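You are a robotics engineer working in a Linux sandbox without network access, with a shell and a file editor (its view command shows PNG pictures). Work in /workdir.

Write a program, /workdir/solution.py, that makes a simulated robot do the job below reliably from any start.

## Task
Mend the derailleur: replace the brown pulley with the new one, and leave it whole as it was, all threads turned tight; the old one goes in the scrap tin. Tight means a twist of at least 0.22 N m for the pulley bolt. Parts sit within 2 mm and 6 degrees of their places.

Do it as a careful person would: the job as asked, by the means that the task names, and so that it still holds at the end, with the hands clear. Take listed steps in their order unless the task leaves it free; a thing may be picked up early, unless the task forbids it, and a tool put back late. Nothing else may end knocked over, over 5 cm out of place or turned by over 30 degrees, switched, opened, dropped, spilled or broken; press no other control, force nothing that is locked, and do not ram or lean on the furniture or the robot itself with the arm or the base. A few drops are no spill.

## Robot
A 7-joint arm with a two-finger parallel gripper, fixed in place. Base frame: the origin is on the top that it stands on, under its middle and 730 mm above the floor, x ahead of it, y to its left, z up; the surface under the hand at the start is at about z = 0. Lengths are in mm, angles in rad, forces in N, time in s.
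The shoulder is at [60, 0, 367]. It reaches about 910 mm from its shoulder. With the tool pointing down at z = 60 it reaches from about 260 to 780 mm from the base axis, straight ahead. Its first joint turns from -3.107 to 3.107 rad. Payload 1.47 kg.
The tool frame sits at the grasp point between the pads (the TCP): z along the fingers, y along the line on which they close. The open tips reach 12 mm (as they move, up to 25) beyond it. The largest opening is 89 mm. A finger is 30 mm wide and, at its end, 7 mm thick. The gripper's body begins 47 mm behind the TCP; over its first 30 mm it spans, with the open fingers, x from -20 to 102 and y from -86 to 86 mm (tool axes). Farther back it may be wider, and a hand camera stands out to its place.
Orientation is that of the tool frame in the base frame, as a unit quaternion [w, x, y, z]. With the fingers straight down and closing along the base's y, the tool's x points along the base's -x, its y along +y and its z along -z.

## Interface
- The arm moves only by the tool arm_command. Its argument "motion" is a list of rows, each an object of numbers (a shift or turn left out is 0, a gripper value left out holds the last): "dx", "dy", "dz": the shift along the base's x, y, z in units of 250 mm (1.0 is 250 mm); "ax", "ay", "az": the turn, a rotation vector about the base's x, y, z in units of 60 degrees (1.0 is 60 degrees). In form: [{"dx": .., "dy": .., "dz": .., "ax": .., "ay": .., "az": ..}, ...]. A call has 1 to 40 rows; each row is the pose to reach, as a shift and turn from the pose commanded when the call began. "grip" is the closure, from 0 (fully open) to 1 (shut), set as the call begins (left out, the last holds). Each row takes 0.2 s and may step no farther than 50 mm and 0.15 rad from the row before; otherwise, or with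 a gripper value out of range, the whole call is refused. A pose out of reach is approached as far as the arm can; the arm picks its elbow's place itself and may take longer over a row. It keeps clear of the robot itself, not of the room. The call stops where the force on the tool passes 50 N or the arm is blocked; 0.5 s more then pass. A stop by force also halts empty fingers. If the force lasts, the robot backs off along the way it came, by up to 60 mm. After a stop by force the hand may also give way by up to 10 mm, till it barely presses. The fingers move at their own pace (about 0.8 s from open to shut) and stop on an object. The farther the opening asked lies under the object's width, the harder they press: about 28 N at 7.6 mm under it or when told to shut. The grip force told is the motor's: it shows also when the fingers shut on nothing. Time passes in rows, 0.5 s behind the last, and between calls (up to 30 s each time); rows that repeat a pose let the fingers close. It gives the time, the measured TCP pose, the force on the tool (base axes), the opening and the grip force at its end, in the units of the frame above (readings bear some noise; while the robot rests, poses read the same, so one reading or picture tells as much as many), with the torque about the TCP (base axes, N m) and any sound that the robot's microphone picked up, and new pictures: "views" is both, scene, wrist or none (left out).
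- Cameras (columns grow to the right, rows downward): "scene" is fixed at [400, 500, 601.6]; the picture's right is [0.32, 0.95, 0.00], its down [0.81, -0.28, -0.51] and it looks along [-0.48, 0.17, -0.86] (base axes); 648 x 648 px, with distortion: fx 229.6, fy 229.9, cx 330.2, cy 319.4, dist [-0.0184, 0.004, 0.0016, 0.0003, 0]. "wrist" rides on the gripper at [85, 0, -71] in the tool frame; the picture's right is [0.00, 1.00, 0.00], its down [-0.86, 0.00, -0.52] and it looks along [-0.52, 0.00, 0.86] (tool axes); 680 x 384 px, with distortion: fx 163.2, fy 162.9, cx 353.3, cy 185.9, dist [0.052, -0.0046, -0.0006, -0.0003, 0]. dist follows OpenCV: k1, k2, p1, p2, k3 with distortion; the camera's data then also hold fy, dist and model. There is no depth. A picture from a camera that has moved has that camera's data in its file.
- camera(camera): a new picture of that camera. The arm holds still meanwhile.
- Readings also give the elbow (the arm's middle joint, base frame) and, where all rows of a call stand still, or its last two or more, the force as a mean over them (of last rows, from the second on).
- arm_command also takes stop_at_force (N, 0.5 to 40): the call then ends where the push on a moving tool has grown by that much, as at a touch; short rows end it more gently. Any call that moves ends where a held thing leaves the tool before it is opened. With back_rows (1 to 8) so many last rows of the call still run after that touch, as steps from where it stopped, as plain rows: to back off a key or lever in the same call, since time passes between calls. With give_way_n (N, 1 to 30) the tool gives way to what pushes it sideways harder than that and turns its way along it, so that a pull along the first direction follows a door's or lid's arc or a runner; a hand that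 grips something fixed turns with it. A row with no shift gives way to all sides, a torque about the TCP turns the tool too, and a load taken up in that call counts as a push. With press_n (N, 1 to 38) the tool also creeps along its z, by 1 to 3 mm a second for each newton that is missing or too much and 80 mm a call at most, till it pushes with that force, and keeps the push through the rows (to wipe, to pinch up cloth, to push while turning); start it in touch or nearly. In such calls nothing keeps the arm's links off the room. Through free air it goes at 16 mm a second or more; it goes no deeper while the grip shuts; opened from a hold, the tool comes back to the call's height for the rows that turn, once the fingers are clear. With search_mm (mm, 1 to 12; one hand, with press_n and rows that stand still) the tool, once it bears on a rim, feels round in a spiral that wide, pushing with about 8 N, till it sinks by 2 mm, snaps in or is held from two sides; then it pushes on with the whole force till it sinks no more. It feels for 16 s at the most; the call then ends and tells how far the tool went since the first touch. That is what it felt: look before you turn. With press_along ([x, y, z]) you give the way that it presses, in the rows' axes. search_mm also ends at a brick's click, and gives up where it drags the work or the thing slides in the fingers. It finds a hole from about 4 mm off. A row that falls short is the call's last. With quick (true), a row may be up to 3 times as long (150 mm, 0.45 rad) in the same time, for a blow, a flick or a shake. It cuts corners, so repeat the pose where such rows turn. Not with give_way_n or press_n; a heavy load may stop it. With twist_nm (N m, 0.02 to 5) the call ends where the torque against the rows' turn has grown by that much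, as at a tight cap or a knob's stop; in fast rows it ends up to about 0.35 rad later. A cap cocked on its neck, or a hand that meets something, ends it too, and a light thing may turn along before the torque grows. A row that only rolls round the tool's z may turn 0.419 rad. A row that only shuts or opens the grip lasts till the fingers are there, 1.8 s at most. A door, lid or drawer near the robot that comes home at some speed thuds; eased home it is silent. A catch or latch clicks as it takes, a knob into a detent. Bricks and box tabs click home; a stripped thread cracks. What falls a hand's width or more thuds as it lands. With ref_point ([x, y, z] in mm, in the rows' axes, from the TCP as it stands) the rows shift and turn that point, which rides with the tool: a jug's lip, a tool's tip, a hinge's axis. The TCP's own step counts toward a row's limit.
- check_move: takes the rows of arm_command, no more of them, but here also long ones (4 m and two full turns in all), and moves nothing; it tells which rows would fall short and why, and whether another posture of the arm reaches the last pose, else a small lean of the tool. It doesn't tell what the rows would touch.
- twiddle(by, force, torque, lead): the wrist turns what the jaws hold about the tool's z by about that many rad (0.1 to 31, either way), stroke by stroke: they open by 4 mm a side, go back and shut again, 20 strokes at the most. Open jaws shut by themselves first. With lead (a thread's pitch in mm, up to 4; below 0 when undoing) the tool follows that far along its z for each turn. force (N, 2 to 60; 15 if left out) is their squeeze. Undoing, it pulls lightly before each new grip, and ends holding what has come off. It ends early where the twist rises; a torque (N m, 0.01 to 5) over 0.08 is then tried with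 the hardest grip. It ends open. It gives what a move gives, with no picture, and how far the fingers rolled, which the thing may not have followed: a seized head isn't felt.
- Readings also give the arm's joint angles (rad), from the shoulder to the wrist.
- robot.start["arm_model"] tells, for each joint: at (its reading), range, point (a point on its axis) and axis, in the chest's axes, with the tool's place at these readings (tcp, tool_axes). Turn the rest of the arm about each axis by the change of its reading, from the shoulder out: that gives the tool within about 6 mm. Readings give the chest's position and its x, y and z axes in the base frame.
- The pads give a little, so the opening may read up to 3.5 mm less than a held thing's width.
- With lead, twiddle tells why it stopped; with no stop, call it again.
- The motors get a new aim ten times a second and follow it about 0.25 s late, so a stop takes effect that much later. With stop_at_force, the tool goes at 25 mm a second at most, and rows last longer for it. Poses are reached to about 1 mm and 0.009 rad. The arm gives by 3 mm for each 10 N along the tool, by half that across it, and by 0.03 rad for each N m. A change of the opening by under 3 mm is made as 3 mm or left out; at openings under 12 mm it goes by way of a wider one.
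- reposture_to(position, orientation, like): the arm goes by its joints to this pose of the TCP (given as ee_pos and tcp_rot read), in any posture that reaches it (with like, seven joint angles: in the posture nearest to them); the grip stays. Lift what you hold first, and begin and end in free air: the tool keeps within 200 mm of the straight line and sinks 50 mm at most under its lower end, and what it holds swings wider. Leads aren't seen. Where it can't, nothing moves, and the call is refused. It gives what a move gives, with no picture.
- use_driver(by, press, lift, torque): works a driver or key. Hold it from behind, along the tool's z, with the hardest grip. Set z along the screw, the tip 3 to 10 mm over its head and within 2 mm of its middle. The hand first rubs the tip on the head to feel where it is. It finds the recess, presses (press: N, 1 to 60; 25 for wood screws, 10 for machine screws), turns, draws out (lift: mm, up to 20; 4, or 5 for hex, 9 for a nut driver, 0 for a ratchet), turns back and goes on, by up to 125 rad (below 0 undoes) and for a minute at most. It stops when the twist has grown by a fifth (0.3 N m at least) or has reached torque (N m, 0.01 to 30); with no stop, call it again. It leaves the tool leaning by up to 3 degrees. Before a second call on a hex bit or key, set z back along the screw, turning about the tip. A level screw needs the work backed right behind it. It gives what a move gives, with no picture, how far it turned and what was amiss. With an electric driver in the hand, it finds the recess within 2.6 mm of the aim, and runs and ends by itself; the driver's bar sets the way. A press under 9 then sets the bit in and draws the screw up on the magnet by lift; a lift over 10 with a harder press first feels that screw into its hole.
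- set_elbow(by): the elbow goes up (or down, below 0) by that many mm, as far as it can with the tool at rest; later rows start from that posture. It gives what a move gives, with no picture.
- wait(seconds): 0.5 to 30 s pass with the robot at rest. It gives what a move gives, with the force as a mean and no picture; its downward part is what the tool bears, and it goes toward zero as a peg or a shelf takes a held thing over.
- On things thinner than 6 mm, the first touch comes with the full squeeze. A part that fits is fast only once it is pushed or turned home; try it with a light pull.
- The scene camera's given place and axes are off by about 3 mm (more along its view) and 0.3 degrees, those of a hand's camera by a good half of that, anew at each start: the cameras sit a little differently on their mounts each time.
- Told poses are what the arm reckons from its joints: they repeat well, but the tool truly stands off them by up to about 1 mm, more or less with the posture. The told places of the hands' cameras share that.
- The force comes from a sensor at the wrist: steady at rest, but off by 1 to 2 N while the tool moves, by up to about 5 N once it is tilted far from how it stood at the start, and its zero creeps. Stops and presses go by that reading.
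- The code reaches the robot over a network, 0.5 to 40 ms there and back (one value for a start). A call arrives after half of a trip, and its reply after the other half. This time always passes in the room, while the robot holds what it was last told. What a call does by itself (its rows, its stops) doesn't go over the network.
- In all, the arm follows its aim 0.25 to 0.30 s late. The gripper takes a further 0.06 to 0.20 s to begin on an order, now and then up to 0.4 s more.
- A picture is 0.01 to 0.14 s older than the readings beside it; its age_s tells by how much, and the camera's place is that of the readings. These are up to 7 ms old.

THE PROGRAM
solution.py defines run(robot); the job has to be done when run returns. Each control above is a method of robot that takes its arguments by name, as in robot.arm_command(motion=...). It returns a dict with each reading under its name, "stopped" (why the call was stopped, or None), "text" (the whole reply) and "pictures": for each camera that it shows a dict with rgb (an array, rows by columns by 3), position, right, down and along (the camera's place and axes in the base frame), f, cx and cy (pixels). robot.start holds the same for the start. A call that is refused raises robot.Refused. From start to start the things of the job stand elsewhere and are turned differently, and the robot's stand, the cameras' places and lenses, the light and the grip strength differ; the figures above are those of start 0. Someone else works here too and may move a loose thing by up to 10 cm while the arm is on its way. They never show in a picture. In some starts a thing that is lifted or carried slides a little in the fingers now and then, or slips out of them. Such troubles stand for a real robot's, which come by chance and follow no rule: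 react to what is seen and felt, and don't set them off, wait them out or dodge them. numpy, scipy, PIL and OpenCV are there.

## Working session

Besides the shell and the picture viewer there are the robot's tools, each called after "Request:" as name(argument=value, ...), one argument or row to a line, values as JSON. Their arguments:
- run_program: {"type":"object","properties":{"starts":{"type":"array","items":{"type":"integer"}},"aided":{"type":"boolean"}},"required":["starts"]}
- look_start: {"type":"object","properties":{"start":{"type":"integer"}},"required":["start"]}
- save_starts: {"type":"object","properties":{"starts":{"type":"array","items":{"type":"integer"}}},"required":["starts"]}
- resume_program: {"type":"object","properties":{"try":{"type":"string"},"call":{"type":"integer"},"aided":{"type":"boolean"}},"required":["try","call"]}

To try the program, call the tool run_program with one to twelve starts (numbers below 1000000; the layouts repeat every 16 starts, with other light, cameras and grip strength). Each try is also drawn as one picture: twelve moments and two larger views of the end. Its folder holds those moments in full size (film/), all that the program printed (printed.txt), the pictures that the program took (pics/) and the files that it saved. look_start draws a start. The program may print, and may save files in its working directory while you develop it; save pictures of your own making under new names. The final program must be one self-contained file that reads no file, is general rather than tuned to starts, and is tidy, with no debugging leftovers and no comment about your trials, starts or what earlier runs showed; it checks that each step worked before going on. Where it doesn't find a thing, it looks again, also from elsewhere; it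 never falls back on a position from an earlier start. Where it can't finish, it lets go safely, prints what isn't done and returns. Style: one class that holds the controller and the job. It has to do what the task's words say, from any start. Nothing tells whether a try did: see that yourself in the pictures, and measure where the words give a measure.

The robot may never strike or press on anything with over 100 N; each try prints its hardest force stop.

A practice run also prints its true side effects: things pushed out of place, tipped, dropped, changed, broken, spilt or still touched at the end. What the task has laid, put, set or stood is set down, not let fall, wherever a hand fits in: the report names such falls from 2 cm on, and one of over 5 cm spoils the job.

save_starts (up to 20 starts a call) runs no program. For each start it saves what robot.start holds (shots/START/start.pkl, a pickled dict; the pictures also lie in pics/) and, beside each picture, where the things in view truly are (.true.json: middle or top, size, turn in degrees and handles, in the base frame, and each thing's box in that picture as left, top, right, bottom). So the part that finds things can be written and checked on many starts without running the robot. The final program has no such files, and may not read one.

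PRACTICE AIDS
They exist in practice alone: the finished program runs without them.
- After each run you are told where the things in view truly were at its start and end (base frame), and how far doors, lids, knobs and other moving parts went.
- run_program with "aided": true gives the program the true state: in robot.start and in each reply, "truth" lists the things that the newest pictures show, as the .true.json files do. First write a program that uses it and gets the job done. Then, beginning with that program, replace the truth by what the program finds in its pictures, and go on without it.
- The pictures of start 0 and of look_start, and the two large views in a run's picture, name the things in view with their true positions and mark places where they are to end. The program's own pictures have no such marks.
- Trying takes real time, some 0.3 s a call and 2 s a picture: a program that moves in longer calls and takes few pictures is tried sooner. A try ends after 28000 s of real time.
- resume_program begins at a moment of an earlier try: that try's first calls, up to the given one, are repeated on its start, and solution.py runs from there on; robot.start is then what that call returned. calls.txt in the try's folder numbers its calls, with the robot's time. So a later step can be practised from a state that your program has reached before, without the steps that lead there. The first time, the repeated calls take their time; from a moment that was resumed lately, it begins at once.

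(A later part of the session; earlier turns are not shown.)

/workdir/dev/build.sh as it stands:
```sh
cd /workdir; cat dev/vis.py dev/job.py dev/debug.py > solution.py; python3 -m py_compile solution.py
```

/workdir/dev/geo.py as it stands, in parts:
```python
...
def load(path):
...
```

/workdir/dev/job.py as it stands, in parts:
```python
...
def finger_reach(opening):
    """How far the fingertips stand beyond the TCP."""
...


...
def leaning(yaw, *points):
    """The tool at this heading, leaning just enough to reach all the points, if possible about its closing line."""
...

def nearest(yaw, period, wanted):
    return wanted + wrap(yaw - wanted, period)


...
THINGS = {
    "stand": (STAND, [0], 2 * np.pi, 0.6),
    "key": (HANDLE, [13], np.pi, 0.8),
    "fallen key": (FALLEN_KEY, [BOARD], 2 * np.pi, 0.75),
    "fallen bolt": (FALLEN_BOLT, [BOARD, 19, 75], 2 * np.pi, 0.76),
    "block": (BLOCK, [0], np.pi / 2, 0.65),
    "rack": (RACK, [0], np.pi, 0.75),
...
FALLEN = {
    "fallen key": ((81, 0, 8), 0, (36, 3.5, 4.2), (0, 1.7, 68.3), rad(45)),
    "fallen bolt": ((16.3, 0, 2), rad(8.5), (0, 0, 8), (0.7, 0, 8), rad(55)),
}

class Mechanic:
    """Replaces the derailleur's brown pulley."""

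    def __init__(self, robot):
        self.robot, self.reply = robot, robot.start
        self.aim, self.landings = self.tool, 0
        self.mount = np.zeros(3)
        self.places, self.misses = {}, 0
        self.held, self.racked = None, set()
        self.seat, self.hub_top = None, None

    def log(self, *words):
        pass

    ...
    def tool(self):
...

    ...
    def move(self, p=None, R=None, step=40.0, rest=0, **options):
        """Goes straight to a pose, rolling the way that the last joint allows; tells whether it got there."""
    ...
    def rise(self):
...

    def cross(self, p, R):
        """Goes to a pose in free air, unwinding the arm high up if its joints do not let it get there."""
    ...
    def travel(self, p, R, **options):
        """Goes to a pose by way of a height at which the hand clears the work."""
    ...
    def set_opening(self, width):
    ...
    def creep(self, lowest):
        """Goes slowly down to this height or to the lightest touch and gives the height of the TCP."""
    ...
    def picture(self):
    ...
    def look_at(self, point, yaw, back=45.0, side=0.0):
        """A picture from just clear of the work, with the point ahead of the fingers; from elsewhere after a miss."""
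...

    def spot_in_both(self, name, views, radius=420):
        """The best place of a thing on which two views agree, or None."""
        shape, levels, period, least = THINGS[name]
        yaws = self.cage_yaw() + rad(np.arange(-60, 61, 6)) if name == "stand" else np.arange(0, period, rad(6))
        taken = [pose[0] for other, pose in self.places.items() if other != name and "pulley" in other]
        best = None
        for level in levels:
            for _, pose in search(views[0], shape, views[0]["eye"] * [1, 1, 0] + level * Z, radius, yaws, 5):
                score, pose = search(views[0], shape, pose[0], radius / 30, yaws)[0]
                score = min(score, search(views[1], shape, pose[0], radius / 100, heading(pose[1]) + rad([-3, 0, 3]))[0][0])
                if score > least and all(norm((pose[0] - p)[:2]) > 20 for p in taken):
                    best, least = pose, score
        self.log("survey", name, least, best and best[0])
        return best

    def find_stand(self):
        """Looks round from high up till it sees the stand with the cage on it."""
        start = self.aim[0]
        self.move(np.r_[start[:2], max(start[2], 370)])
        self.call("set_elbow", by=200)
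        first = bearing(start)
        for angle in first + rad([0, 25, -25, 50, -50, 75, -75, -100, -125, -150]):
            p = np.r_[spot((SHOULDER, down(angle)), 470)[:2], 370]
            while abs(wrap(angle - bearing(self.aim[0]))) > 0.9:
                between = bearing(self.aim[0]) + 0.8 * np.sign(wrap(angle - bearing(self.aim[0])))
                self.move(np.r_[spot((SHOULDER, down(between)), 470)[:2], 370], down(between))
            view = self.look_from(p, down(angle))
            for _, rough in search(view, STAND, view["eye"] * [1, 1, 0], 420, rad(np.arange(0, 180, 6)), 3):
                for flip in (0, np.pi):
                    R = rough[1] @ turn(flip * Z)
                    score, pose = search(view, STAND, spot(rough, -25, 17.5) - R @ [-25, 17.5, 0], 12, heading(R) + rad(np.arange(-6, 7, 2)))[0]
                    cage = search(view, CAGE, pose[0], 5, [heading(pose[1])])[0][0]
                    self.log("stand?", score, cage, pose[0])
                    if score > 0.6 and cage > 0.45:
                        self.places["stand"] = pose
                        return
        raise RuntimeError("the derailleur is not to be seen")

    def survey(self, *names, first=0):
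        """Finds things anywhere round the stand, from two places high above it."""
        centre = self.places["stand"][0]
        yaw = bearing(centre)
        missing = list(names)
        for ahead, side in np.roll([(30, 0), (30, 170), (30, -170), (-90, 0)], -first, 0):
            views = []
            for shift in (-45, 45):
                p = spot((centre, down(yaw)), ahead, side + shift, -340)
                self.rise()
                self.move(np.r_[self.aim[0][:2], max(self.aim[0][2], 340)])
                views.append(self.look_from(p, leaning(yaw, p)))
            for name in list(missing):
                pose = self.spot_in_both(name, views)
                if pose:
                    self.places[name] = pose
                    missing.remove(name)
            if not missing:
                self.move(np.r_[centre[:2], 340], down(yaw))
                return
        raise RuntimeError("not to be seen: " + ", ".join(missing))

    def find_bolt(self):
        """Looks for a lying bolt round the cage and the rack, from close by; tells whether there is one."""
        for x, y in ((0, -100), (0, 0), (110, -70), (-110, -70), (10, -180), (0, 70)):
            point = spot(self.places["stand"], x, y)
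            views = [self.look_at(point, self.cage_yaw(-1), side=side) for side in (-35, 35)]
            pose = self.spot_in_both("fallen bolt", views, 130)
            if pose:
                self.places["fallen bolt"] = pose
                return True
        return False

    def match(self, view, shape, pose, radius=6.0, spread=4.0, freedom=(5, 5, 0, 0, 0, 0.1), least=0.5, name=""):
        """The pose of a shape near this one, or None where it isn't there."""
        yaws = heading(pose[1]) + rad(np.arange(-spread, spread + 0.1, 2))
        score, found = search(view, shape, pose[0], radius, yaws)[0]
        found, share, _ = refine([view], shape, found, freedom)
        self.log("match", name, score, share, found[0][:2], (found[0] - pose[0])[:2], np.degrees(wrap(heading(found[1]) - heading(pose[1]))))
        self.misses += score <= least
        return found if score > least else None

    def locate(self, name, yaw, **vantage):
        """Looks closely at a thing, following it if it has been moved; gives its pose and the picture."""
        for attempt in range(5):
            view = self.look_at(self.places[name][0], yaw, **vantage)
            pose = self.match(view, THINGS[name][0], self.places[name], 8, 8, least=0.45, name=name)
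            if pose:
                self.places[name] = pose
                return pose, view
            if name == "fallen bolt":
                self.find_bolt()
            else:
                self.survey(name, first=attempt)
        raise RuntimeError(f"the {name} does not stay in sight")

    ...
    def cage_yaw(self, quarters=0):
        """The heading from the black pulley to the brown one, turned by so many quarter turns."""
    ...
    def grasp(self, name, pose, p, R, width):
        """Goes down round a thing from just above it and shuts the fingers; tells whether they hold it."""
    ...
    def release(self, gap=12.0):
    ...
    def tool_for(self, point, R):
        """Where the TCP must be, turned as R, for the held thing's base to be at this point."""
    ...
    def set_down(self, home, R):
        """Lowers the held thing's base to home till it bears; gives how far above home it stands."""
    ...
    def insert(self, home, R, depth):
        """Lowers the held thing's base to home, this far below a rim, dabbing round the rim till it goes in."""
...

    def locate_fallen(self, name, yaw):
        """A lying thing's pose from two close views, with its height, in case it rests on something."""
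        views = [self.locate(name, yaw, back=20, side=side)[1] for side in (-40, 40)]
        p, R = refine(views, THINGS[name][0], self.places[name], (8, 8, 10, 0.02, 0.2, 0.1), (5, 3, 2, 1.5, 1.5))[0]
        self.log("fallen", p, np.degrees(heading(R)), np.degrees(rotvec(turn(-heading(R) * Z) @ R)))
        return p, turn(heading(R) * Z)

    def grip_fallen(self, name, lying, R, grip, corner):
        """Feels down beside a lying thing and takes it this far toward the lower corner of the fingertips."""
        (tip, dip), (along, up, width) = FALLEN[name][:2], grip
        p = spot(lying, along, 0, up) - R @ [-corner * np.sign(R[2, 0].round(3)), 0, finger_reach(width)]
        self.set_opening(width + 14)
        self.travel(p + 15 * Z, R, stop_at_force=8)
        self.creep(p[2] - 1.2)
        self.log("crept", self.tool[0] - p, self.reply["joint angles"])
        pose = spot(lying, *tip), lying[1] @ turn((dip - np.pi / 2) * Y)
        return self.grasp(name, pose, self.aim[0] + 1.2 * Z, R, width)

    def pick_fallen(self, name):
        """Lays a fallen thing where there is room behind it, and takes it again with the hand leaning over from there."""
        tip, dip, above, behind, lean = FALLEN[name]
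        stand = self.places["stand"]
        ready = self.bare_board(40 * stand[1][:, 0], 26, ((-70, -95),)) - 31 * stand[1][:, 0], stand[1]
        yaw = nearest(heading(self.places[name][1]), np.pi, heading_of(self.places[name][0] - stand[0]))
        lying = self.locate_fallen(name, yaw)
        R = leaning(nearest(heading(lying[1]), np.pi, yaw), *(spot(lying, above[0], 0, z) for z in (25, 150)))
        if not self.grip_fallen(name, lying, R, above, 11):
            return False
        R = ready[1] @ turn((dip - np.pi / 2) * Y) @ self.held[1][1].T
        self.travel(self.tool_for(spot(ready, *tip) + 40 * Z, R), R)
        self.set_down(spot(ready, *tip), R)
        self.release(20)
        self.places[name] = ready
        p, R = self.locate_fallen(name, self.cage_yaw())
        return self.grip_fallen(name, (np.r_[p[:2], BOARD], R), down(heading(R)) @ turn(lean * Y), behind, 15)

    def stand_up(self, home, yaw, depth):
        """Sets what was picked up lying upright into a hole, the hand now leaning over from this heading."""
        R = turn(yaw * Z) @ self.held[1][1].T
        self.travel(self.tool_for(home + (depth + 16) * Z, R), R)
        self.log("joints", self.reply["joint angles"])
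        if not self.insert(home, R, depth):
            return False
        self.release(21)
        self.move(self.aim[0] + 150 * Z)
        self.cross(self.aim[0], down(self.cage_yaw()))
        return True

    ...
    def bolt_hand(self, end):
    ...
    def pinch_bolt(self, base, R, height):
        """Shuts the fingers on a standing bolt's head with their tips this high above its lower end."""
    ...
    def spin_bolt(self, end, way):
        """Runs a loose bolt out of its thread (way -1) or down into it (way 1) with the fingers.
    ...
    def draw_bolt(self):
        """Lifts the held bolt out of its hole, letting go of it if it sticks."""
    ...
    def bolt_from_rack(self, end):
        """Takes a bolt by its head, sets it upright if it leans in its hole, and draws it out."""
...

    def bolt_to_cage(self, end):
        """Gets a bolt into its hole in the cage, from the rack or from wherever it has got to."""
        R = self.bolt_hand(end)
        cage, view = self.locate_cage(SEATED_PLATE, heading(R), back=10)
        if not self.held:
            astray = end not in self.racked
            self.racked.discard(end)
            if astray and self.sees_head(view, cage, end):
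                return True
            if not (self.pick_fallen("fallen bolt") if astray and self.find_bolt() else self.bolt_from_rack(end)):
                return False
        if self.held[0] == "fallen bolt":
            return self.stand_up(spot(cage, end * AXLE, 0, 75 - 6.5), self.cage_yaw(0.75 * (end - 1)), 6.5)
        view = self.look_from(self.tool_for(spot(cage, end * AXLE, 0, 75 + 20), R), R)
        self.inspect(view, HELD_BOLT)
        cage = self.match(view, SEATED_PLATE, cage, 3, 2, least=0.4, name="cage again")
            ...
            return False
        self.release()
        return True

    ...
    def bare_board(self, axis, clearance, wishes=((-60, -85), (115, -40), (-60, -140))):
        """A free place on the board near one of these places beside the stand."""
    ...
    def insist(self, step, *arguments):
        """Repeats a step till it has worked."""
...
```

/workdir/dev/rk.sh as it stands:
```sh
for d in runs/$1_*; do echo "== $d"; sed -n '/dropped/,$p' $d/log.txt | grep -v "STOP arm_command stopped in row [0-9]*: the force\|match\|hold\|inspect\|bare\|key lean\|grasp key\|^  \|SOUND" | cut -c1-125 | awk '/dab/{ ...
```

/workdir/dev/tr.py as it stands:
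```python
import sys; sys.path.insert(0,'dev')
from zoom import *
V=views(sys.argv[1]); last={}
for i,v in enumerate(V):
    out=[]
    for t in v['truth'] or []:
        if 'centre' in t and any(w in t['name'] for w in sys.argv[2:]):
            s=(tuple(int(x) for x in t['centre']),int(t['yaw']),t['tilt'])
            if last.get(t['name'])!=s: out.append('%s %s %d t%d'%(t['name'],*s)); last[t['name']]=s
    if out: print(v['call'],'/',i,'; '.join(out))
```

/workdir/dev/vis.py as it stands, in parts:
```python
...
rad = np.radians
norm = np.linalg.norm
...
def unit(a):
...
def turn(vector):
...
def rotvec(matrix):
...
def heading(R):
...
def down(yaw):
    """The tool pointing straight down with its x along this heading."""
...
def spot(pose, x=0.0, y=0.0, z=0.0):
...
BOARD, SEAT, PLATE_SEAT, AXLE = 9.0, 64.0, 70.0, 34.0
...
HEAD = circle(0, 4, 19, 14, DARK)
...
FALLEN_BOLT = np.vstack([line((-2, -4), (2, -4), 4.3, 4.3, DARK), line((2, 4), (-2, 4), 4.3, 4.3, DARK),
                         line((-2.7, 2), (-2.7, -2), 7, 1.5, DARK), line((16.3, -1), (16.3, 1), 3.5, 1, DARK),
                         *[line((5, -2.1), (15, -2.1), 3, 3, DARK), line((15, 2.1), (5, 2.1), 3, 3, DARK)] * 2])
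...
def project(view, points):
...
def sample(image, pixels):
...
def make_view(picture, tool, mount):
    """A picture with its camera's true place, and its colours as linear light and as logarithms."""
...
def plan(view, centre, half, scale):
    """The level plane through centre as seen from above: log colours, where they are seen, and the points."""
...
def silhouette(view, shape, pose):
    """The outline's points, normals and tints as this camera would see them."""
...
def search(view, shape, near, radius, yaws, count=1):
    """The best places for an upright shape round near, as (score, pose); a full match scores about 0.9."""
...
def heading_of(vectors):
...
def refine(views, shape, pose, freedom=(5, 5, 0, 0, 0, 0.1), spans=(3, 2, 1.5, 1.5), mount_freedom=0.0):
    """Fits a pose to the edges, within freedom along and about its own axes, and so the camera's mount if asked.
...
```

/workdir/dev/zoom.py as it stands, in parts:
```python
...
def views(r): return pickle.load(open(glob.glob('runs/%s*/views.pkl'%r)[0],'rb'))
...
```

View /workdir/v/a.png

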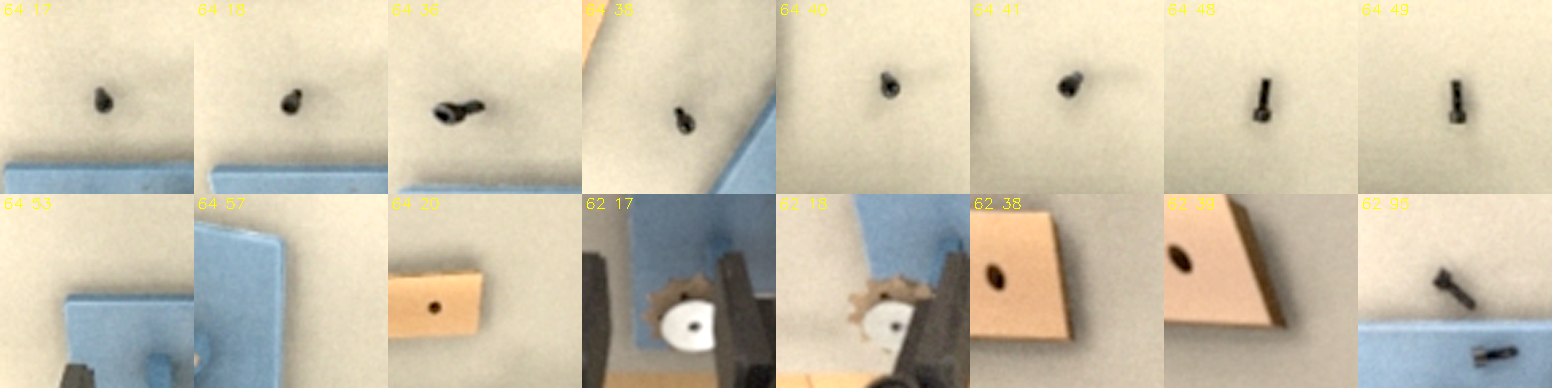

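```bash
cd /workdir; cat >> dev/vis.py <<'E'


def darkness(view, shape, pose):
    """How much darker than its surroundings a shape is, nearly all the way round."""
    points, normals, _ = silhouette(view, shape, pose)
    within, beyond = sample(view["log"], project(view, [points - 1.8 * normals, points + 3.5 * normals])).mean(2)
    return np.percentile(beyond - within, 20)
E
cat > dev/t22.py <<'E'
import sys,time,re; sys.path.insert(0,'dev')
from zoom import *
from vis import *
def both(views,shape,yaws,levels,radius=130):
    out=[]
    for level in levels:
        for _,pose in search(views[0],shape,views[0]['eye']*[1,1,0]+level*Z,radius,yaws,6):
            s,pose=search(views[0],shape,pose[0],radius/30,yaws)[0]
            s2,pose2=search(views[1],shape,pose[0],radius/100,heading(pose[1])+rad([-3,0,3]))[0]
            if min(s,s2)>0.68: out.append((min(s,s2),min(darkness(views[0],shape,pose),darkness(views[1],shape,pose2)),pose))
    return out
rows=[]
for r in sys.argv[1:]:
    V=views(r); L=open(glob.glob('runs/%s*/log.txt'%r)[0]).read()
    idx=[int(a) for a in re.findall(r'/(\d+) (?:survey fallen bolt|fallen \[)',L)]
    for i in idx:
        W=[make_view(V[k]['pic'],V[k]['tool'],V[k]['mount']) for k in (i-1,i)]
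        T=[t for k in (i-1,i) for t in V[k]['truth'] or [] if t['name']=='pulley bolt']
        for kind,shape,yaws,lv in (('lie',FALLEN_BOLT,np.arange(0,2*np.pi,rad(6)),(9,19,75)),('stand',HEAD,[0],(9,19,75))):
            for s,d,pose in both(W,shape,yaws,lv):
                c=spot(pose,6.5,0,3) if kind=='lie' else spot(pose,0,0,9.5)
                t=min(T,key=lambda t:norm(t['centre']-c)) if T else None
                true=t is not None and norm(t['centre']-c)<6 and (t['tilt']>40)==(kind=='lie')
                rows.append((kind,true,round(s,2),round(float(d),2),pose[0].round().astype(int).tolist(),r[9:],i))
pickle.dump(rows,open('/tmp/rows_%s.pkl'%sys.argv[1],'wb'))
E
(python3 dev/t22.py 034_start64 & python3 dev/t22.py 034_start62; wait); cat > dev/t23.py <<'E'
import pickle,glob
rows=sum((pickle.load(open(f,'rb')) for f in glob.glob('/tmp/rows_*.pkl')),[])
for kind in ('lie','stand'):
    print(kind,'true',sorted((r[2],r[3]) for r in rows if r[0]==kind and r[1]))
    F=sorted((r for r in rows if r[0]==kind and not r[1]),key=lambda r:-r[3])
    print(len(F)); seen=[]
    for r in F:
        if any(abs(r[4][0]-p[0])+abs(r[4][1]-p[1])<10 and r[4][2]==p[2] for p in seen): continue
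        seen.append(r[4]); print('   ',r[2:])
        if len(seen)>11: break
E
python3 dev/t23.py
```

```text
lie true [(0.73, 0.25), (0.76, 0.36), (0.79, 0.27), (0.8, 0.18), (0.8, 0.32), (0.82, 0.23), (0.84, 0.39), (0.85, 0.48), (0.86, 0.25), (0.86, 0.38), (0.87, 0.32), (0.88, 0.4), (0.88, 0.43), (0.88, 0.44), (0.88, 0.48), (0.89, 0.41), (0.89, 0.53), (0.9, 0.32), (0.9, 0.43), (0.9, 0.44), (0.9, 0.46), (0.9, 0.47), (0.9, 0.5), (0.9, 0.56), (0.91, 0.35), (0.91, 0.39), (0.91, 0.42), (0.91, 0.47), (0.91, 0.52), (0.92, 0.51), (0.92, 0.51), (0.93, 0.44), (0.93, 0.49), (0.93, 0.57), (0.93, 0.66), (0.94, 0.53), (0.95, 0.57), (0.97, 0.94), (0.98, 0.94)]
313
    (0.93, 0.62, [327, 507, 19], '64', 44)
    (0.88, 0.51, [265, 602, 19], '62', 112)
    (0.83, 0.46, [366, 514, 19], '64', 49)
    (0.83, 0.45, [361, 630, 19], '62', 39)
    (0.81, 0.45, [260, 569, 9], '62', 106)
    (0.85, 0.41, [326, 595, 19], '64', 36)
    (0.85, 0.4, [360, 632, 9], '62', 39)
    (0.84, 0.4, [324, 598, 9], '64', 36)
    (0.76, 0.37, [354, 625, 19], '62', 57)
    (0.7, 0.37, [189, 538, 75], '64', 99)
    (0.69, 0.33, [275, 540, 75], '62', 112)
    (0.85, 0.33, [271, 607, 19], '62', 127)
stand true [(0.69, 0.23), (0.79, 0.47), (0.79, 0.52), (0.8, 0.78), (0.81, 0.74), (0.81, 0.75), (0.83, 0.55), (0.83, 0.68), (0.84, 0.35), (0.84, 0.73), (0.84, 0.77), (0.84, 0.82), (0.84, 0.83), (0.84, 0.97), (0.85, 0.95), (0.86, 0.55), (0.86, 0.76), (0.86, 0.79), (0.87, 0.59), (0.87, 0.64), (0.87, 0.67), (0.87, 0.78), (0.87, 0.86), (0.87, 0.87), (0.87, 0.88), (0.88, 0.56), (0.88, 0.62), (0.88, 0.63), (0.88, 0.67), (0.88, 0.72), (0.88, 0.74), (0.88, 0.77), (0.88, 0.77), (0.88, 0.82), (0.89, 0.56), (0.89, 0.63), (0.89, 0.71), (0.89, 0.76), (0.89, 0.78), (0.89, 0.78), (0.89, 0.82), (0.89, 0.9), (0.89, 0.96), (0.9, 0.58), (0.9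, 0.6), (0.9, 0.62), (0.9, 0.69), (0.9, 0.7), (0.9, 0.7), (0.9, 0.77), (0.9, 0.79), (0.91, 0.76), (0.91, 0.77), (0.92, 0.74), (0.92, 0.9), (0.93, 0.95), (0.94, 0.85), (0.94, 0.89)]
39
    (0.87, 0.78, [289, 612, 19], '62', 81)
    (0.85, 0.74, [278, 620, 19], '62', 37)
    (0.9, 0.71, [245, 587, 19], '64', 34)
    (0.85, 0.64, [254, 577, 19], '64', 36)
    (0.75, 0.49, [307, 612, 9], '64', 84)
    (0.74, 0.38, [342, 648, 9], '62', 75)
    (0.7, 0.24, [241, 497, 19], '62', 84)
    (0.69, 0.2, [315, 675, 9], '62', 103)
    (0.7, 0.13, [279, 640, 9], '64', 30)
```

```bash
cd /workdir; python3 - <<'E'
s=open('dev/vis.py').read()
s=s[:s.index('def darkness')]+'''def likeness(view, tip, top):
    """How well the picture correlates with a dark bolt from tip to top."""
    log, _, points = plan(view, (tip + top) / 2, 28, 0.8)
    rays = unit(points - view["eye"])
    gap = np.min([norm(np.cross(tip + along * unit(top - tip) - view["eye"], rays), axis=2) - radius
                  for along, radius in [(16, 4.1), *((along, 2.1) for along in range(2, 14, 2))]], 0)
    near = gap < 4.5
    return np.corrcoef(np.tanh(gap[near]), log.mean(2)[near])[0, 1]
'''
open('dev/vis.py','w').write(s)
s=open('dev/t22.py').read()
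s=s.replace("min(darkness(views[0],shape,pose),darkness(views[1],shape,pose2))","min(likeness(views[0],*ends(shape,pose)),likeness(views[1],*ends(shape,pose2)))")
s=s.replace("def both","def ends(shape,pose): return (spot(pose),spot(pose,z=19)) if shape is HEAD else (spot(pose,16.3,0,2),spot(pose,-2.5,0,4.7))\ndef both")
s=s.replace("[0].round().astype(int).tolist(),r[9:],i))","[0].round().astype(int).tolist(),r[9:],i,t is not None and norm(t['centre']-c)<16))")
open('dev/t22.py','w').write(s)
E
(python3 dev/t22.py 034_start64 & python3 dev/t22.py 034_start62; wait); cat > dev/t23.py <<'E'
import pickle,glob,collections
rows=sum((pickle.load(open(f,'rb')) for f in glob.glob('/tmp/rows_*.pkl')),[])
by=collections.defaultdict(list)
for r in rows: by[r[5],r[6]].append(r)
T=[];F=[]
for k,R in sorted(by.items()):
    t=max((r for r in R if r[1]),key=lambda r:r[3],default=None); f=max((r for r in R if not r[1]),key=lambda r:r[3],default=None)
    if t: T.append('%s%.2f/%.2f'%(t[0][0],t[3],f[3] if f else 0))
    if f and f[3]>0.7 and (not t or f[3]>t[3]): F.append((f[3],f[0],f[2],f[4],k,f[7]))
print(' '.join(T))
for f in sorted(F,reverse=True)[:16]: print(f)
E
python3 dev/t23.py
```

```text
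s0.86/0.76 s0.92/0.82 s0.93/0.72 s0.89/0.74 s0.93/0.82 s0.92/0.75 s0.90/0.00 s0.94/0.81 s0.85/0.82 s0.79/0.80 s0.89/0.84 s0.94/0.81 s0.85/0.75 s0.93/0.84 s0.93/0.79 s0.89/0.86 s0.91/0.75 s0.95/0.79 s0.90/0.83 s0.93/0.79 s0.90/0.74 s0.92/0.00 s0.93/0.82 s0.82/0.81 s0.89/0.77 s0.92/0.77 l0.82/0.84 l0.88/0.65 l0.87/0.81 l0.90/0.87 l0.89/0.85 l0.90/0.82 l0.85/0.83 l0.86/0.85 l0.85/0.79 l0.89/0.84 l0.84/0.83 l0.92/0.67 l0.85/0.82 l0.91/0.82 l0.86/0.80 l0.87/0.76 s0.89/0.74 s0.94/0.63 s0.86/0.79 s0.94/0.78 s0.84/0.77 s0.92/0.38 s0.93/0.83 s0.94/0.83 s0.89/0.74 s0.92/0.77 l0.76/0.83 l0.92/0.74 l0.92/0.67 s0.83/0.76 s0.86/0.74 s0.84/0.76 s0.88/0.78 s0.49/0.77 s0.87/0.74 s0.80/0.71 s0.90/0.78 s0.86/0.75 s0.84/0.72 s0.87/0.75
(0.84, 'lie', 0.77, [255, 568, 9], ('62', 91), np.True_)
(0.83, 'lie', 0.93, [327, 507, 19], ('64', 44), np.True_)
(0.8, 'lie', 0.77, [355, 626, 9], ('62', 42), np.False_)
(0.8, 'lie', 0.75, [354, 625, 9], ('62', 60), np.False_)
(0.77, 'lie', 0.79, [318, 588, 9], ('64', 69), np.False_)
(0.77, 'lie', 0.74, [320, 594, 19], ('64', 75), np.False_)
(0.77, 'lie', 0.72, [327, 597, 9], ('64', 93), np.False_)
(0.76, 'lie', 0.74, [319, 592, 19], ('64', 99), np.False_)
(0.71, 'lie', 0.74, [318, 592, 19], ('64', 63), np.False_)
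```

```bash
cd /workdir; cat > /tmp/lib.py <<'E'
class Ed:
    def __init__(s,f): s.f=f; s.s=open(f).read()
    def rep(s,a,b,n=1):
        assert s.s.count(a)==n,(a,s.s.count(a)); s.s=s.s.replace(a,b)
    def cut(s,a,b,new):
        i=s.s.index(a); j=s.s.index(b,i) if b else len(s.s); s.s=s.s[:i]+new+s.s[j:]
    def save(s): open(s.f,'w').write(s.s)
E
cp /tmp/lib.py dev/edlib.py; cat > /tmp/ed.py <<'E'
import sys; sys.path.insert(0,'dev')
from edlib import Ed
v=Ed('dev/vis.py')
v.cut('def likeness',None,'''def bolt_likeness(view, pose):
    """How well the picture correlates with a dark bolt at this pose."""
    log, _, points = plan(view, spot(pose, z=9.5), 28, 0.8)
    rays = unit(points - view["eye"])
    gap = np.min([norm(np.cross(spot(pose, z=z) - view["eye"], rays), axis=2) - (4.1 if z > 14 else 2.1)
                  for z in (2, 4, 6, 8, 10, 12, 16)], 0)
    return np.corrcoef(np.tanh(gap[gap < 4.5]), log.mean(2)[gap < 4.5])[0, 1]
''')
v.save()
j=Ed('dev/job.py')
j.rep('''[BOARD, 19, 75], 2 * np.pi, 0.76),
''','''[BOARD, 19, 75], 2 * np.pi, 0.68),
    "bolt": (HEAD, [BOARD, 19, 75], 0.1, 0.68),
''')
j.cut('    def spot_in_both','    def find_stand','''    def sightings(self, name, views, radius):
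        """The poses of a thing on which two views agree, the best first."""
        shape, levels, period, least = THINGS[name]
        yaws = self.cage_yaw() + rad(np.arange(-60, 61, 6)) if name == "stand" else np.arange(0, period, rad(6))
        found = []
        for level in levels:
            for _, pose in search(views[0], shape, views[0]["eye"] * [1, 1, 0] + level * Z, radius, yaws, 6):
                score, pose = search(views[0], shape, pose[0], radius / 30, yaws)[0]
                again = search(views[1], shape, pose[0], radius / 100, heading(pose[1]) + rad([-3, 0, 3]))[0][0]
                found.append((min(score, again), pose))
        self.log("survey", name, [s for s, _ in sorted(found, key=lambda item: -item[0])[:3]], max(found, key=lambda item: item[0])[1][0])
        return [pose for score, pose in sorted(found, key=lambda item: -item[0]) if score > least]

''')
j.rep('''                pose = self.spot_in_both(name, views)
                if pose:
                    self.places[name] = pose
                    missing.remove(name)
''','''                taken = [pose[0] for other, pose in self.places.items() if other != name and "pulley" in other]
                poses = [pose for pose in self.sightings(name, views, 420) if apart(pose[0], taken, 20)]
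                if poses:
                    self.places[name] = poses[0]
                    missing.remove(name)
''')
j.rep('''def nearest(yaw''','''def apart(point, others, distance):
    return all(norm((point - other)[:2]) > distance for other in others)


def nearest(yaw''')
j.rep('''

class Mechanic:''','''

def tip_pose(name, pose):
    """The pose of a key's or bolt's tip, with z along its shaft."""
    if name not in FALLEN:
        return pose
    tip, dip = FALLEN[name][:2]
    return spot(pose, *tip), pose[1] @ turn((dip - np.pi / 2) * Y)


class Mechanic:''')
j.cut('    def find_bolt','    def match(','''    def find_bolt(self):
        """Looks for a stray bolt round the cage and the rack, from close by; tells how it rests, or gives None."""
        stand, rack = self.places["stand"], self.places["rack"]
        holes = [self.places["new pulley"][0], spot(stand, AXLE), spot(stand, -AXLE), spot(rack, 20), spot(rack, -20)]
        for x, y in ((0, -110), (0, -10), (110, -70), (-110, -70), (10, -180), (0, 70)):
            views = [self.look_at(spot(stand, x, y), self.cage_yaw(-1), side=side) for side in (-35, 35)]
            best, found = 0.78, None
            for name in ("bolt", "fallen bolt"):
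                for pose in self.sightings(name, views, 130):
                    score = min(bolt_likeness(view, tip_pose(name, pose)) for view in views)
                    score -= 0 if apart(pose[0], holes, 14) else 0.08 if name in FALLEN else 1
                    if score > best:
                        best, found, self.places[name] = score, name, pose
            self.log("find bolt", best, found, found and self.places[found][0])
            if found:
                return found
        return None

''')
j.rep('''            if name == "fallen bolt":
                self.find_bolt()
            else:
                self.survey(name, first=attempt)
''','''            self.survey(name, first=attempt)
''')
j.cut('    def locate_fallen','    def stand_up','''    def locate_fallen(self, name, yaw):
        """A lying thing's pose from two close views, with its height, in case it rests on something; or None."""
        views = [self.look_at(self.places[name][0], yaw, back=20, side=side) for side in (-40, 40)]
        pose = self.match(views[0], THINGS[name][0], self.places[name], 10, 20, name=name)
        if not pose:
            return None
        p, R = refine(views, THINGS[name][0], pose, (8, 8, 10, 0.02, 0.2, 0.1), (5, 3, 2, 1.5, 1.5))[0]
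        self.log("fallen", p, np.degrees(heading(R)), np.degrees(rotvec(turn(-heading(R) * Z) @ R)))
        return p, turn(heading(R) * Z)

    def grip_fallen(self, name, lying, R, grip, corner):
        """Feels down beside a lying thing and takes it this far toward the lower corner of the fingertips."""
        along, up, width = grip
        p = spot(lying, along, 0, up) - R @ [-corner * np.sign(R[2, 0].round(3)), 0, finger_reach(width)]
        self.set_opening(width + 14)
        self.travel(p + 15 * Z, R, stop_at_force=8)
        self.creep(p[2] - 1.2)
        self.log("crept", self.tool[0] - p, self.reply["joint angles"])
        return self.grasp(name, tip_pose(name, lying), self.aim[0] + 1.2 * Z, R, width)

    def pick_fallen(self, name):
        """Lays a fallen thing where there is room behind it, and takes it again with the hand leaning over from there."""
        above, behind, lean = FALLEN[name][2:]
        centre, axes = self.places["stand"]
        ready = self.bare_board(40 * axes[:, 0], 26, ((-70, -95),)) - 31 * axes[:, 0], axes
        yaw = nearest(heading(self.places[name][1]), np.pi, heading_of(self.places[name][0] - centre))
        lying = self.locate_fallen(name, yaw)
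        if not lying:
            return False
        R = leaning(nearest(heading(lying[1]), np.pi, yaw), *(spot(lying, above[0], 0, z) for z in (25, 150)))
        if not self.grip_fallen(name, lying, R, above, 11):
            return False
        tip, R = tip_pose(name, ready)
        R = R @ self.held[1][1].T
        self.travel(self.tool_for(tip + 40 * Z, R), R)
        self.set_down(tip, R)
        self.release(20)
        self.places[name] = ready
        lying = self.locate_fallen(name, self.cage_yaw())
        if not lying:
            return False
        R = down(heading(lying[1])) @ turn(lean * Y)
        return self.grip_fallen(name, (np.r_[lying[0][:2], BOARD], lying[1]), R, behind, 15)

''')
j.rep('''    def bolt_to_cage(self''','''    def fetch_stray_bolt(self, end):
        """Picks up a bolt that has got lost; if none is lying or standing about, it must be in the rack."""
        name, R = self.find_bolt(), self.bolt_hand(end)
        if name != "bolt":
            return self.pick_fallen(name) if name else self.bolt_from_rack(end)
        bolt = self.match(self.look_at(self.places[name][0], heading(R)), HEAD, self.places[name], 4, 0, name=name)
        return bool(bolt) and self.pinch_bolt(bolt[0], R, 12.2)

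    def bolt_to_cage(self''')
j.rep('''(self.pick_fallen("fallen bolt") if astray and self.find_bolt() else self.bolt_from_rack(end))''','''(self.fetch_stray_bolt(end) if astray else self.bolt_from_rack(end))''')
j.save()
E
python3 /tmp/ed.py; sh dev/build.sh; cat > dev/t24.py <<'E'
import sys,time,re; sys.path.insert(0,'dev')
from zoom import *
exec(open('dev/vis.py').read()+open('dev/job.py').read())
r=sys.argv[1]; V=views(r); L=open(glob.glob('runs/%s*/log.txt'%r)[0]).read()
st=pickle.load(open(glob.glob('runs/%s*/states.pkl'%r)[0],'rb'))
c={'64':(208.3,512.8),'62':(244,548)}[r[-2:]]; stand=np.r_[c,0.],turn(rad(135)*Z)
m=Mechanic.__new__(Mechanic); m.places={'stand':stand,'rack':(spot(stand,20,-140),stand[1]),'new pulley':(spot(stand,170,-100),stand[1])}
out=[]
for i in [int(a) for a in re.findall(r'/(\d+) survey fallen bolt',L)]:
    W=[make_view(V[k]['pic'],V[k]['tool'],V[k]['mount']) for k in (i-1,i)]
    it=iter(W); m.look_at=lambda *a,**k: next(it); logs=[]; m.log=lambda *w: logs.append(w)
    try: name=m.find_bolt()
    except (StopIteration,RuntimeError): name=None
    T=[t for k in (i-1,i) for t in V[k]['truth'] or [] if t['name']=='pulley bolt' and norm((t['centre']-spot(stand,-34))[:2])>3 and norm((t['centre']-spot(stand,34))[:2])>3]
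    if name:
        p=spot(tip_pose(name,m.places[name]),z=9.5); t=min(T,key=lambda t:norm(t['centre']-p)) if T else None
        out.append('%d:%s%.2f(%s)'%(i,name[0],logs[-1][1],t and '%.0f,t%d'%(norm(t['centre']-p),t['tilt'])))
    else: out.append('%d:-%s'%(i,'!' if T else ''))
print(r,' '.join(out))
E
(python3 dev/t24.py 034_start64 & python3 dev/t24.py 034_start62; wait)
```

```text
034_start64 18:b0.89(1,t0) 24:b0.86(1,t0) 30:b0.80(2,t0) 32:b0.92(1,t0) 34:b0.93(1,t0) 36:b0.92(1,t0) 44:-! 54:b0.83(3,t0) 60:b0.84(3,t0) 66:b0.88(3,t0) 72:b0.88(3,t0) 78:b0.80(3,t0) 84:b0.90(3,t0) 90:b0.84(3,t0) 96:b0.86(3,t0)
034_start62 18:b0.85(1,t0) 22:b0.92(1,t0) 27:b0.89(1,t0) 33:b0.93(1,t0) 35:b0.93(1,t0) 37:b0.94(1,t0) 39:b0.85(2,t0) 45:b0.89(1,t0) 51:b0.85(1,t0) 53:b0.94(1,t0) 55:b0.93(1,t0) 57:b0.89(1,t0) 63:b0.89(1,t0) 69:b0.89(1,t0) 75:b0.86(1,t0) 77:b0.91(1,t0) 79:b0.93(1,t0) 81:b0.79(3,t0) 91:-! 97:f0.85(2,t82) 103:f0.89(2,t82) 109:f0.86(2,t82) 115:f0.83(2,t82) 121:f0.84(1,t82) 127:f0.85(1,t82) 133:f0.86(2,t82)
```

```bash
cd /workdir; cat > /tmp/ed.py <<'E'
import sys; sys.path.insert(0,'dev')
from edlib import Ed
j=Ed('dev/job.py')
j.rep('''                for pose in self.sightings(name, views, 130):
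''','''                for pose in self.sightings(name, views, 130):
                    pose = refine(views, THINGS[name][0], pose, (3, 3, 6 * (name in FALLEN), 0, 0, 0.15))[0]
''')
j.save()
E
python3 /tmp/ed.py; (python3 dev/t24.py 034_start64 & python3 dev/t24.py 034_start62; wait)
```

```text
034_start64 18:b0.95(1,t0) 24:b0.95(1,t0) 30:b0.96(1,t0) 32:b0.93(1,t0) 34:b0.93(1,t0) 36:b0.95(1,t0) 44:f0.80(4,t82) 54:b0.81(3,t0) 60:-! 66:b0.85(3,t0) 72:b0.83(3,t0) 78:-! 84:b0.86(3,t0) 90:b0.80(3,t0) 96:b0.81(3,t0)
034_start62 18:b0.94(1,t0) 22:b0.93(1,t0) 27:b0.93(1,t0) 33:b0.93(1,t0) 35:b0.94(1,t0) 37:b0.93(1,t0) 39:b0.94(1,t0) 45:b0.93(1,t0) 51:b0.93(1,t0) 53:b0.94(1,t0) 55:b0.92(1,t0) 57:b0.95(1,t0) 63:b0.94(1,t0) 69:b0.94(1,t0) 75:b0.94(1,t0) 77:b0.94(1,t0) 79:b0.93(1,t0) 81:b0.93(1,t0) 91:f0.81(3,t82) 97:f0.87(1,t82) 103:f0.88(1,t82) 109:f0.79(2,t82) 115:f0.83(1,t82) 121:f0.84(1,t82) 127:f0.82(1,t82) 133:f0.86(1,t82)
```

```bash
cd /workdir; sed -i 's/best, found = 0.78, None/best, found = 0.74, None/; s/else 0.08 if name in FALLEN/else 0.11 if name in FALLEN/' dev/job.py; python3 dev/tr.py 034_start64 "pulley bolt" | awk '$3>=51 && $3<=54' | cut -c1-120; cat > dev/exp.py <<'E'


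def _exp(self):
    self.insist(self.prepare)
    self.log("=== STEP 1 x")
    self.insist(self.loosen, 1)
    self.insist(self.loosen, -1)
    self.insist(self.return_key)
    stand = self.places["stand"]
    for end, a, b in ((1, (60, -50), (-60, -110)), (-1, (-30, -110), (90, -150)), (1, (20, -60), (20, -180)), (-1, (-10, -70), (-10, -70))):
        for _ in range(3):
            if not self.held:
                self.spin_bolt(end, -1)
        self.draw_bolt()
        self.rise()
        R = self.bolt_hand(end)
        self.travel(spot(stand, *a, 137), R)
        self.held = None
        self.move(spot(stand, *b, 137), R, 30, grip=0.6)
        self.picture()
        self.log("=== dropped")
        self.misses = 0
        self.insist(self.bolt_to_cage, end)
    self.insist(self.run_bolt_in, 1)
    self.insist(self.run_bolt_in, -1)
    self.insist(self.tighten, 1)
    self.insist(self.tighten, -1)
    self.insist(self.return_key)


Mechanic.work = _exp
E
sh dev/build.sh; cat dev/exp.py >> solution.py
```

```text
253 / 51 pulley bolt (238, 527, 31) -60 t0; pulley bolt (184, 537, 74) -44 t0
255 / 52 pulley bolt (238, 527, 31) -60 t0; pulley bolt (184, 537, 74) -44 t0
257 / 53 pulley bolt (238, 527, 31) -60 t0; pulley bolt (184, 537, 74) -44 t0
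259 / 54 pulley bolt (238, 527, 31) -60 t0; pulley bolt (184, 537, 74) -44 t0
```

Request:
run_program(
  starts=[64,62],
  aided=true,
)

```text
start 64: the program ran to its end; ended at 735 s after 330 calls; force stops 0; side effects: none; picture: runs/035_start64/film.png
truly, at the start (base frame, mm): black pulley middle [232.0, 489.0, 68.0], turned 135.0 degrees; new pulley middle [159.0, 704.0, 23.0], turned 135.0 degrees; cage plate middle [208.0, 513.0, 77.0], turned 135.0 degrees; pulley bolt middle [232.0, 489.0, 70.0], turned 135.0 degrees; pulley bolt middle [184.0, 537.0, 70.0], turned 135.0 degrees; brown pulley middle [184.0, 537.0, 68.0], turned 135.0 degrees; scrap tin top [421.0, 414.0, 13.0], turned 135.0 degrees; clamped derailleur middle [214.0, 483.0, 38.0], turned 135.0 degrees; derailleur leaflet middle [153.0, 257.0, 133.0], turned 133.0 degrees; scrap tin middle [421.0, 414.0, 21.0], turned 135.0 degrees; repair board middle [237.0, 541.0, 22.0], turned 135.0 degrees; tee handle hex key middle [47.0, 634.0, 58.0], turned 135.0 degrees
truly, at the end (base frame, mm): black pulley middle [233.0, 489.0, 68.0], turned 135.0 degrees; new pulley middle [159.0, 704.0, 23.0], turned 135.0 degrees; cage plate middle [208.0, 513.0, 77.0], turned 135.0 degrees; pulley bolt middle [271.0, 594.0, 12.0], turned -62.0 degrees; brown pulley middle [184.0, 537.0, 68.0], turned 135.0 degrees; scrap tin top [421.0, 414.0, 13.0], turned 135.0 degrees; repair board middle [237.0, 541.0, 22.0], turned 135.0 degrees; clamped derailleur middle [214.0, 483.0, 38.0], turned 135.0 degrees; scrap tin middle [421.0, 414.0, 21.0], turned 135.0 degrees; tee handle hex key middle [46.0, 635.0, 58.0], turned 137.0 degrees; derailleur leaflet middle [153.0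, 257.0, 133.0], turned 133.0 degrees
~~~~~~~~~~~~~~~~~^^
  File "solution.py", line 1336, in _exp
    self.insist(self.bolt_to_cage, end)
    ~~~~~~~~~~~^^^^^^^^^^^^^^^^^^^^^^^^
  File "solution.py", line 1162, in insist
    raise RuntimeError(step.__name__.replace("_", " ") + " does not work")
RuntimeError: bolt to cage does not work

start 62: the program ran to its end; ended at 672 s after 315 calls; force stops 0; side effects: none; picture: runs/035_start62/film.png
truly, at the start (base frame, mm): black pulley middle [268.0, 524.0, 68.0], turned 135.0 degrees; new pulley middle [194.0, 739.0, 23.0], turned 135.0 degrees; cage plate middle [244.0, 548.0, 77.0], turned 135.0 degrees; pulley bolt middle [268.0, 524.0, 70.0], turned 135.0 degrees; pulley bolt middle [220.0, 572.0, 70.0], turned 135.0 degrees; brown pulley middle [220.0, 572.0, 68.0], turned 135.0 degrees; scrap tin top [456.0, 449.0, 13.0], turned 135.0 degrees; derailleur leaflet middle [155.0, 269.0, 133.0], turned 145.0 degrees; scrap tin middle [456.0, 449.0, 21.0], turned 135.0 degrees
truly, at the end (base frame, mm): black pulley middle [268.0, 524.0, 68.0], turned 133.0 degrees; new pulley middle [194.0, 739.0, 23.0], turned 135.0 degrees; cage plate middle [244.0, 549.0, 77.0], turned 135.0 degrees; pulley bolt middle [359.0, 616.0, 12.0], turned -82.0 degrees; brown pulley middle [220.0, 573.0, 68.0], turned 133.0 degrees; scrap tin top [456.0, 449.0, 13.0], turned 135.0 degrees; repair board middle [272.0, 576.0, 22.0], turned 135.0 degrees; clamped derailleur middle [250.0, 518.0, 38.0], turned 135.0 degrees; scrap tin middle [456.0, 449.0, 21.0], turned 135.0 degrees; tee handle hex key middle [80.0, 668.0, 58.0], turned 134.0 degrees; derailleur leaflet middle [155.0, 269.0, 133.0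], turned 145.0 degrees
~~~~~~~~~~~~~~~~~^^
  File "solution.py", line 1336, in _exp
    self.insist(self.bolt_to_cage, end)
    ~~~~~~~~~~~^^^^^^^^^^^^^^^^^^^^^^^^
  File "solution.py", line 1162, in insist
    raise RuntimeError(step.__name__.replace("_", " ") + " does not work")
RuntimeError: bolt to cage does not work
```

```bash
cd /workdir; sed -i 's/match\\|hold/match\\|survey\\|hold/' dev/rk.sh; N=26 sh dev/rk.sh 035;  for r in 035_start64 035_start62; do python3 dev/tr.py $r "pulley bolt" | awk '$3>=15' | cut -d' ' -f4- | uniq | head -4| cut -c1-120; done
```

```text
== runs/035_start62
101/15 === dropped
107/18 find bolt 0.74 None None
111/20 find bolt 0.91 bolt [239.4 626.0 9.00]
117/21 grasp stopped stopped in row 1: the force on the tool changed by as much as was asked; the commanded pose now lies on 
117/21 RETRY bolt_to_cage
124/24 find bolt 0.79 bolt [238.9 626.6 9.00]
131/25 grasp bolt [0.13 0.02 1.36] [0.63 0.12 1.26] 8.40 [1.10 -0.30 2.20] 19.40
1 dabs: 137/26 dab bolt [-0.25 0.23] [-0.25 0.03 0.99] [-0.70 0.40 -0.10]
147/27 grasp bolt [-0.24 0.34 0.17] [0.46 -0.06 -0.23] 8.00 [1.00 -0.90 0.00] 19.70
148/27 twiddle 372.40  36.10 [0.46 -0.26 38.8] 14.40 -14.00
150/27 twiddle 423.20 it has come off its thread and is still held 36.50 [0.16 -0.96 44.6] 7.20 -13.09
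155/27 SHORT [287.7 716.9 137.0] [10.5 -25.0 -0.50] [-0.01 0.14 -0.03] [1.20 1.33 0.19 0.48 -0.21 1.31 0.51]
156/28 === dropped
162/31 find bolt 0.90 fallen bolt [366.1 609.7 9.89]
168/34 fallen [366.5 609.5 9.70] -179.18 [0.06 -5.14 0.00]
172/34 crept [0.47 0.06 6.97] [1.10 1.15 0.01 1.08 -0.01 0.91 1.10]
174/34 grasp fallen bolt [-1.30 0.90 0.70] [-0.30 0.70 0.60] 0.00 [0.00 0.00 0.20] 16.00
175/34 RETRY bolt_to_cage
182/37 find bolt 0.88 fallen bolt [366.1 609.6 9.96]
188/40 fallen [366.5 609.5 9.36] -179.63 [-0.05 -4.55 -0.00]
192/40 crept [0.66 -0.07 3.91] [1.09 1.16 0.02 1.08 -0.02 0.91 1.11]
194/40 grasp fallen bolt [-0.40 0.10 0.70] [-0.60 1.00 2.10] 0.00 [-0.40 0.70 2.50] 15.90
195/40 RETRY bolt_to_cage
202/43 find bolt 0.85 fallen bolt [366.1 615.9 10.5]
208/46 fallen [366.9 615.6 9.95] 179.70 [0.25 -4.26 0.01]
212/46 crept [0.06 0.06 8.52] [1.09 1.17 0.02 1.04 -0.03 0.93 1.13]
== runs/035_start64
109/15 === dropped
115/18 find bolt 0.89 fallen bolt [215.4 605.5 10.2]
121/21 fallen [215.0 605.7 9.57] -87.81 [0.18 -3.15 0.00]
125/21 crept [0.19 0.08 0.11] [1.05 1.00 0.35 1.47 -0.43 0.74 -0.04]
127/21 grasp fallen bolt [-0.20 -0.10 -0.50] [-0.10 -0.10 -0.50] 8.20 [0.00 0.40 0.60] 28.50
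132/21 set down fallen bolt [-0.24 -0.93 0.37] [-0.60 -1.40 3.60]
139/23 fallen [346.0 508.3 9.59] 133.56 [0.04 -7.67 0.00]
143/23 crept [0.33 0.27 0.63] [-0.03 1.38 0.94 1.71 -0.04 0.61 -1.86]
145/23 grasp fallen bolt [-0.20 0.10 0.10] [-1.00 0.30 -0.30] 8.20 [1.20 -0.30 0.60] 27.70
148/23 joints [1.23 0.86 0.39 1.43 -0.65 1.33 -0.52]
1 dabs: 150/23 dab fallen bolt [0.22 -0.17] [-0.28 0.23 -0.84] [-0.10 0.90 0.50]
162/24 grasp bolt [0.22 -0.14 0.27] [-1.28 0.86 0.37] 8.50 [-1.30 3.20 0.20] 28.00
163/24 twiddle 436.30  36.70 [-1.68 1.26 38.8] 14.30 -14.00
165/24 twiddle 488.00 it has come off its thread and is still held 36.30 [-1.28 1.16 43.0] 8.20 -13.27
171/25 === dropped
177/28 find bolt 0.88 fallen bolt [277.7 598.3 11.4]
183/31 fallen [277.7 598.1 9.84] -144.18 [0.25 -3.10 0.01]
187/31 crept [-0.36 0.43 8.73] [1.07 0.98 0.20 1.42 -0.24 0.76 0.73]
189/31 grasp fallen bolt [-0.20 -0.10 -0.30] [-0.20 -0.10 -0.30] 0.00 [0.50 0.80 0.40] 22.40
190/31 RETRY bolt_to_cage
197/34 find bolt 0.85 fallen bolt [277.5 598.2 10.8]
203/37 fallen [277.6 598.1 9.52] -143.40 [0.11 -4.00 0.00]
207/37 crept [0.42 0.27 8.95] [1.07 0.99 0.20 1.42 -0.25 0.77 0.73]
209/37 grasp fallen bolt [-0.10 -0.30 -0.50] [-0.10 -0.30 -0.60] 0.00 [0.50 0.70 0.10] 22.90
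210/37 RETRY bolt_to_cage
217/40 find bolt 0.91 fallen bolt [277.3 598.1 9.98]
pulley bolt (233, 489, 70) 169 t0; pulley bolt (215, 599, 12) -174 t82
pulley bolt (233, 489, 70) 169 t0; pulley bolt (342, 513, 12) 47 t82
pulley bolt (233, 489, 70) 169 t0; pulley bolt (185, 537, 74) 62 t0
pulley bolt (271, 594, 12) -62 t82
pulley bolt (268, 524, 70) 170 t0; pulley bolt (239, 626, 19) 101 t0
pulley bolt (268, 524, 70) 170 t0; pulley bolt (239, 626, 19) 101 t1
pulley bolt (268, 524, 70) 170 t0; pulley bolt (239, 626, 19) 101 t0
pulley bolt (268, 524, 70) 170 t0; pulley bolt (221, 573, 104) 101 t3
```

```bash
cd /workdir; cat > /tmp/ed.py <<'E'
import sys; sys.path.insert(0,'dev')
from edlib import Ed
j=Ed('dev/job.py')
j.cut('    def grip_fallen','    def pick_fallen','''    def grip_fallen(self, name, lying, R, grip, shifts):
        """Feels down round a lying thing and takes it, at the first of these places along the fingertips that has room."""
        along, up, width = grip
        self.set_opening(width + 8)
        for shift in shifts:
            p = spot(lying, along, 0, up) - R @ [shift, 0, finger_reach(width)]
            self.travel(p + 15 * Z, R, stop_at_force=8)
            height = self.creep(p[2] - 1.2)
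            self.log("crept", shift, self.tool[0] - p, self.reply["joint angles"])
            if height < p[2] + 2.5:
                return self.grasp(name, tip_pose(name, lying), self.aim[0] + 1.2 * Z, R, width)
        return False

''')
j.rep('''        if not self.grip_fallen(name, lying, R, above, 11):''','''        shifts = sorted((0, 11, -11), key=lambda shift: round(shift * R[2, 0], 2))
        if not self.grip_fallen(name, lying, R, above, shifts):''')
j.rep('R, behind, 15)','R, behind, [-15])')
j.save()
E
python3 /tmp/ed.py; sh dev/build.sh; cat dev/exp.py >> solution.py
```

```text
(no output)
```

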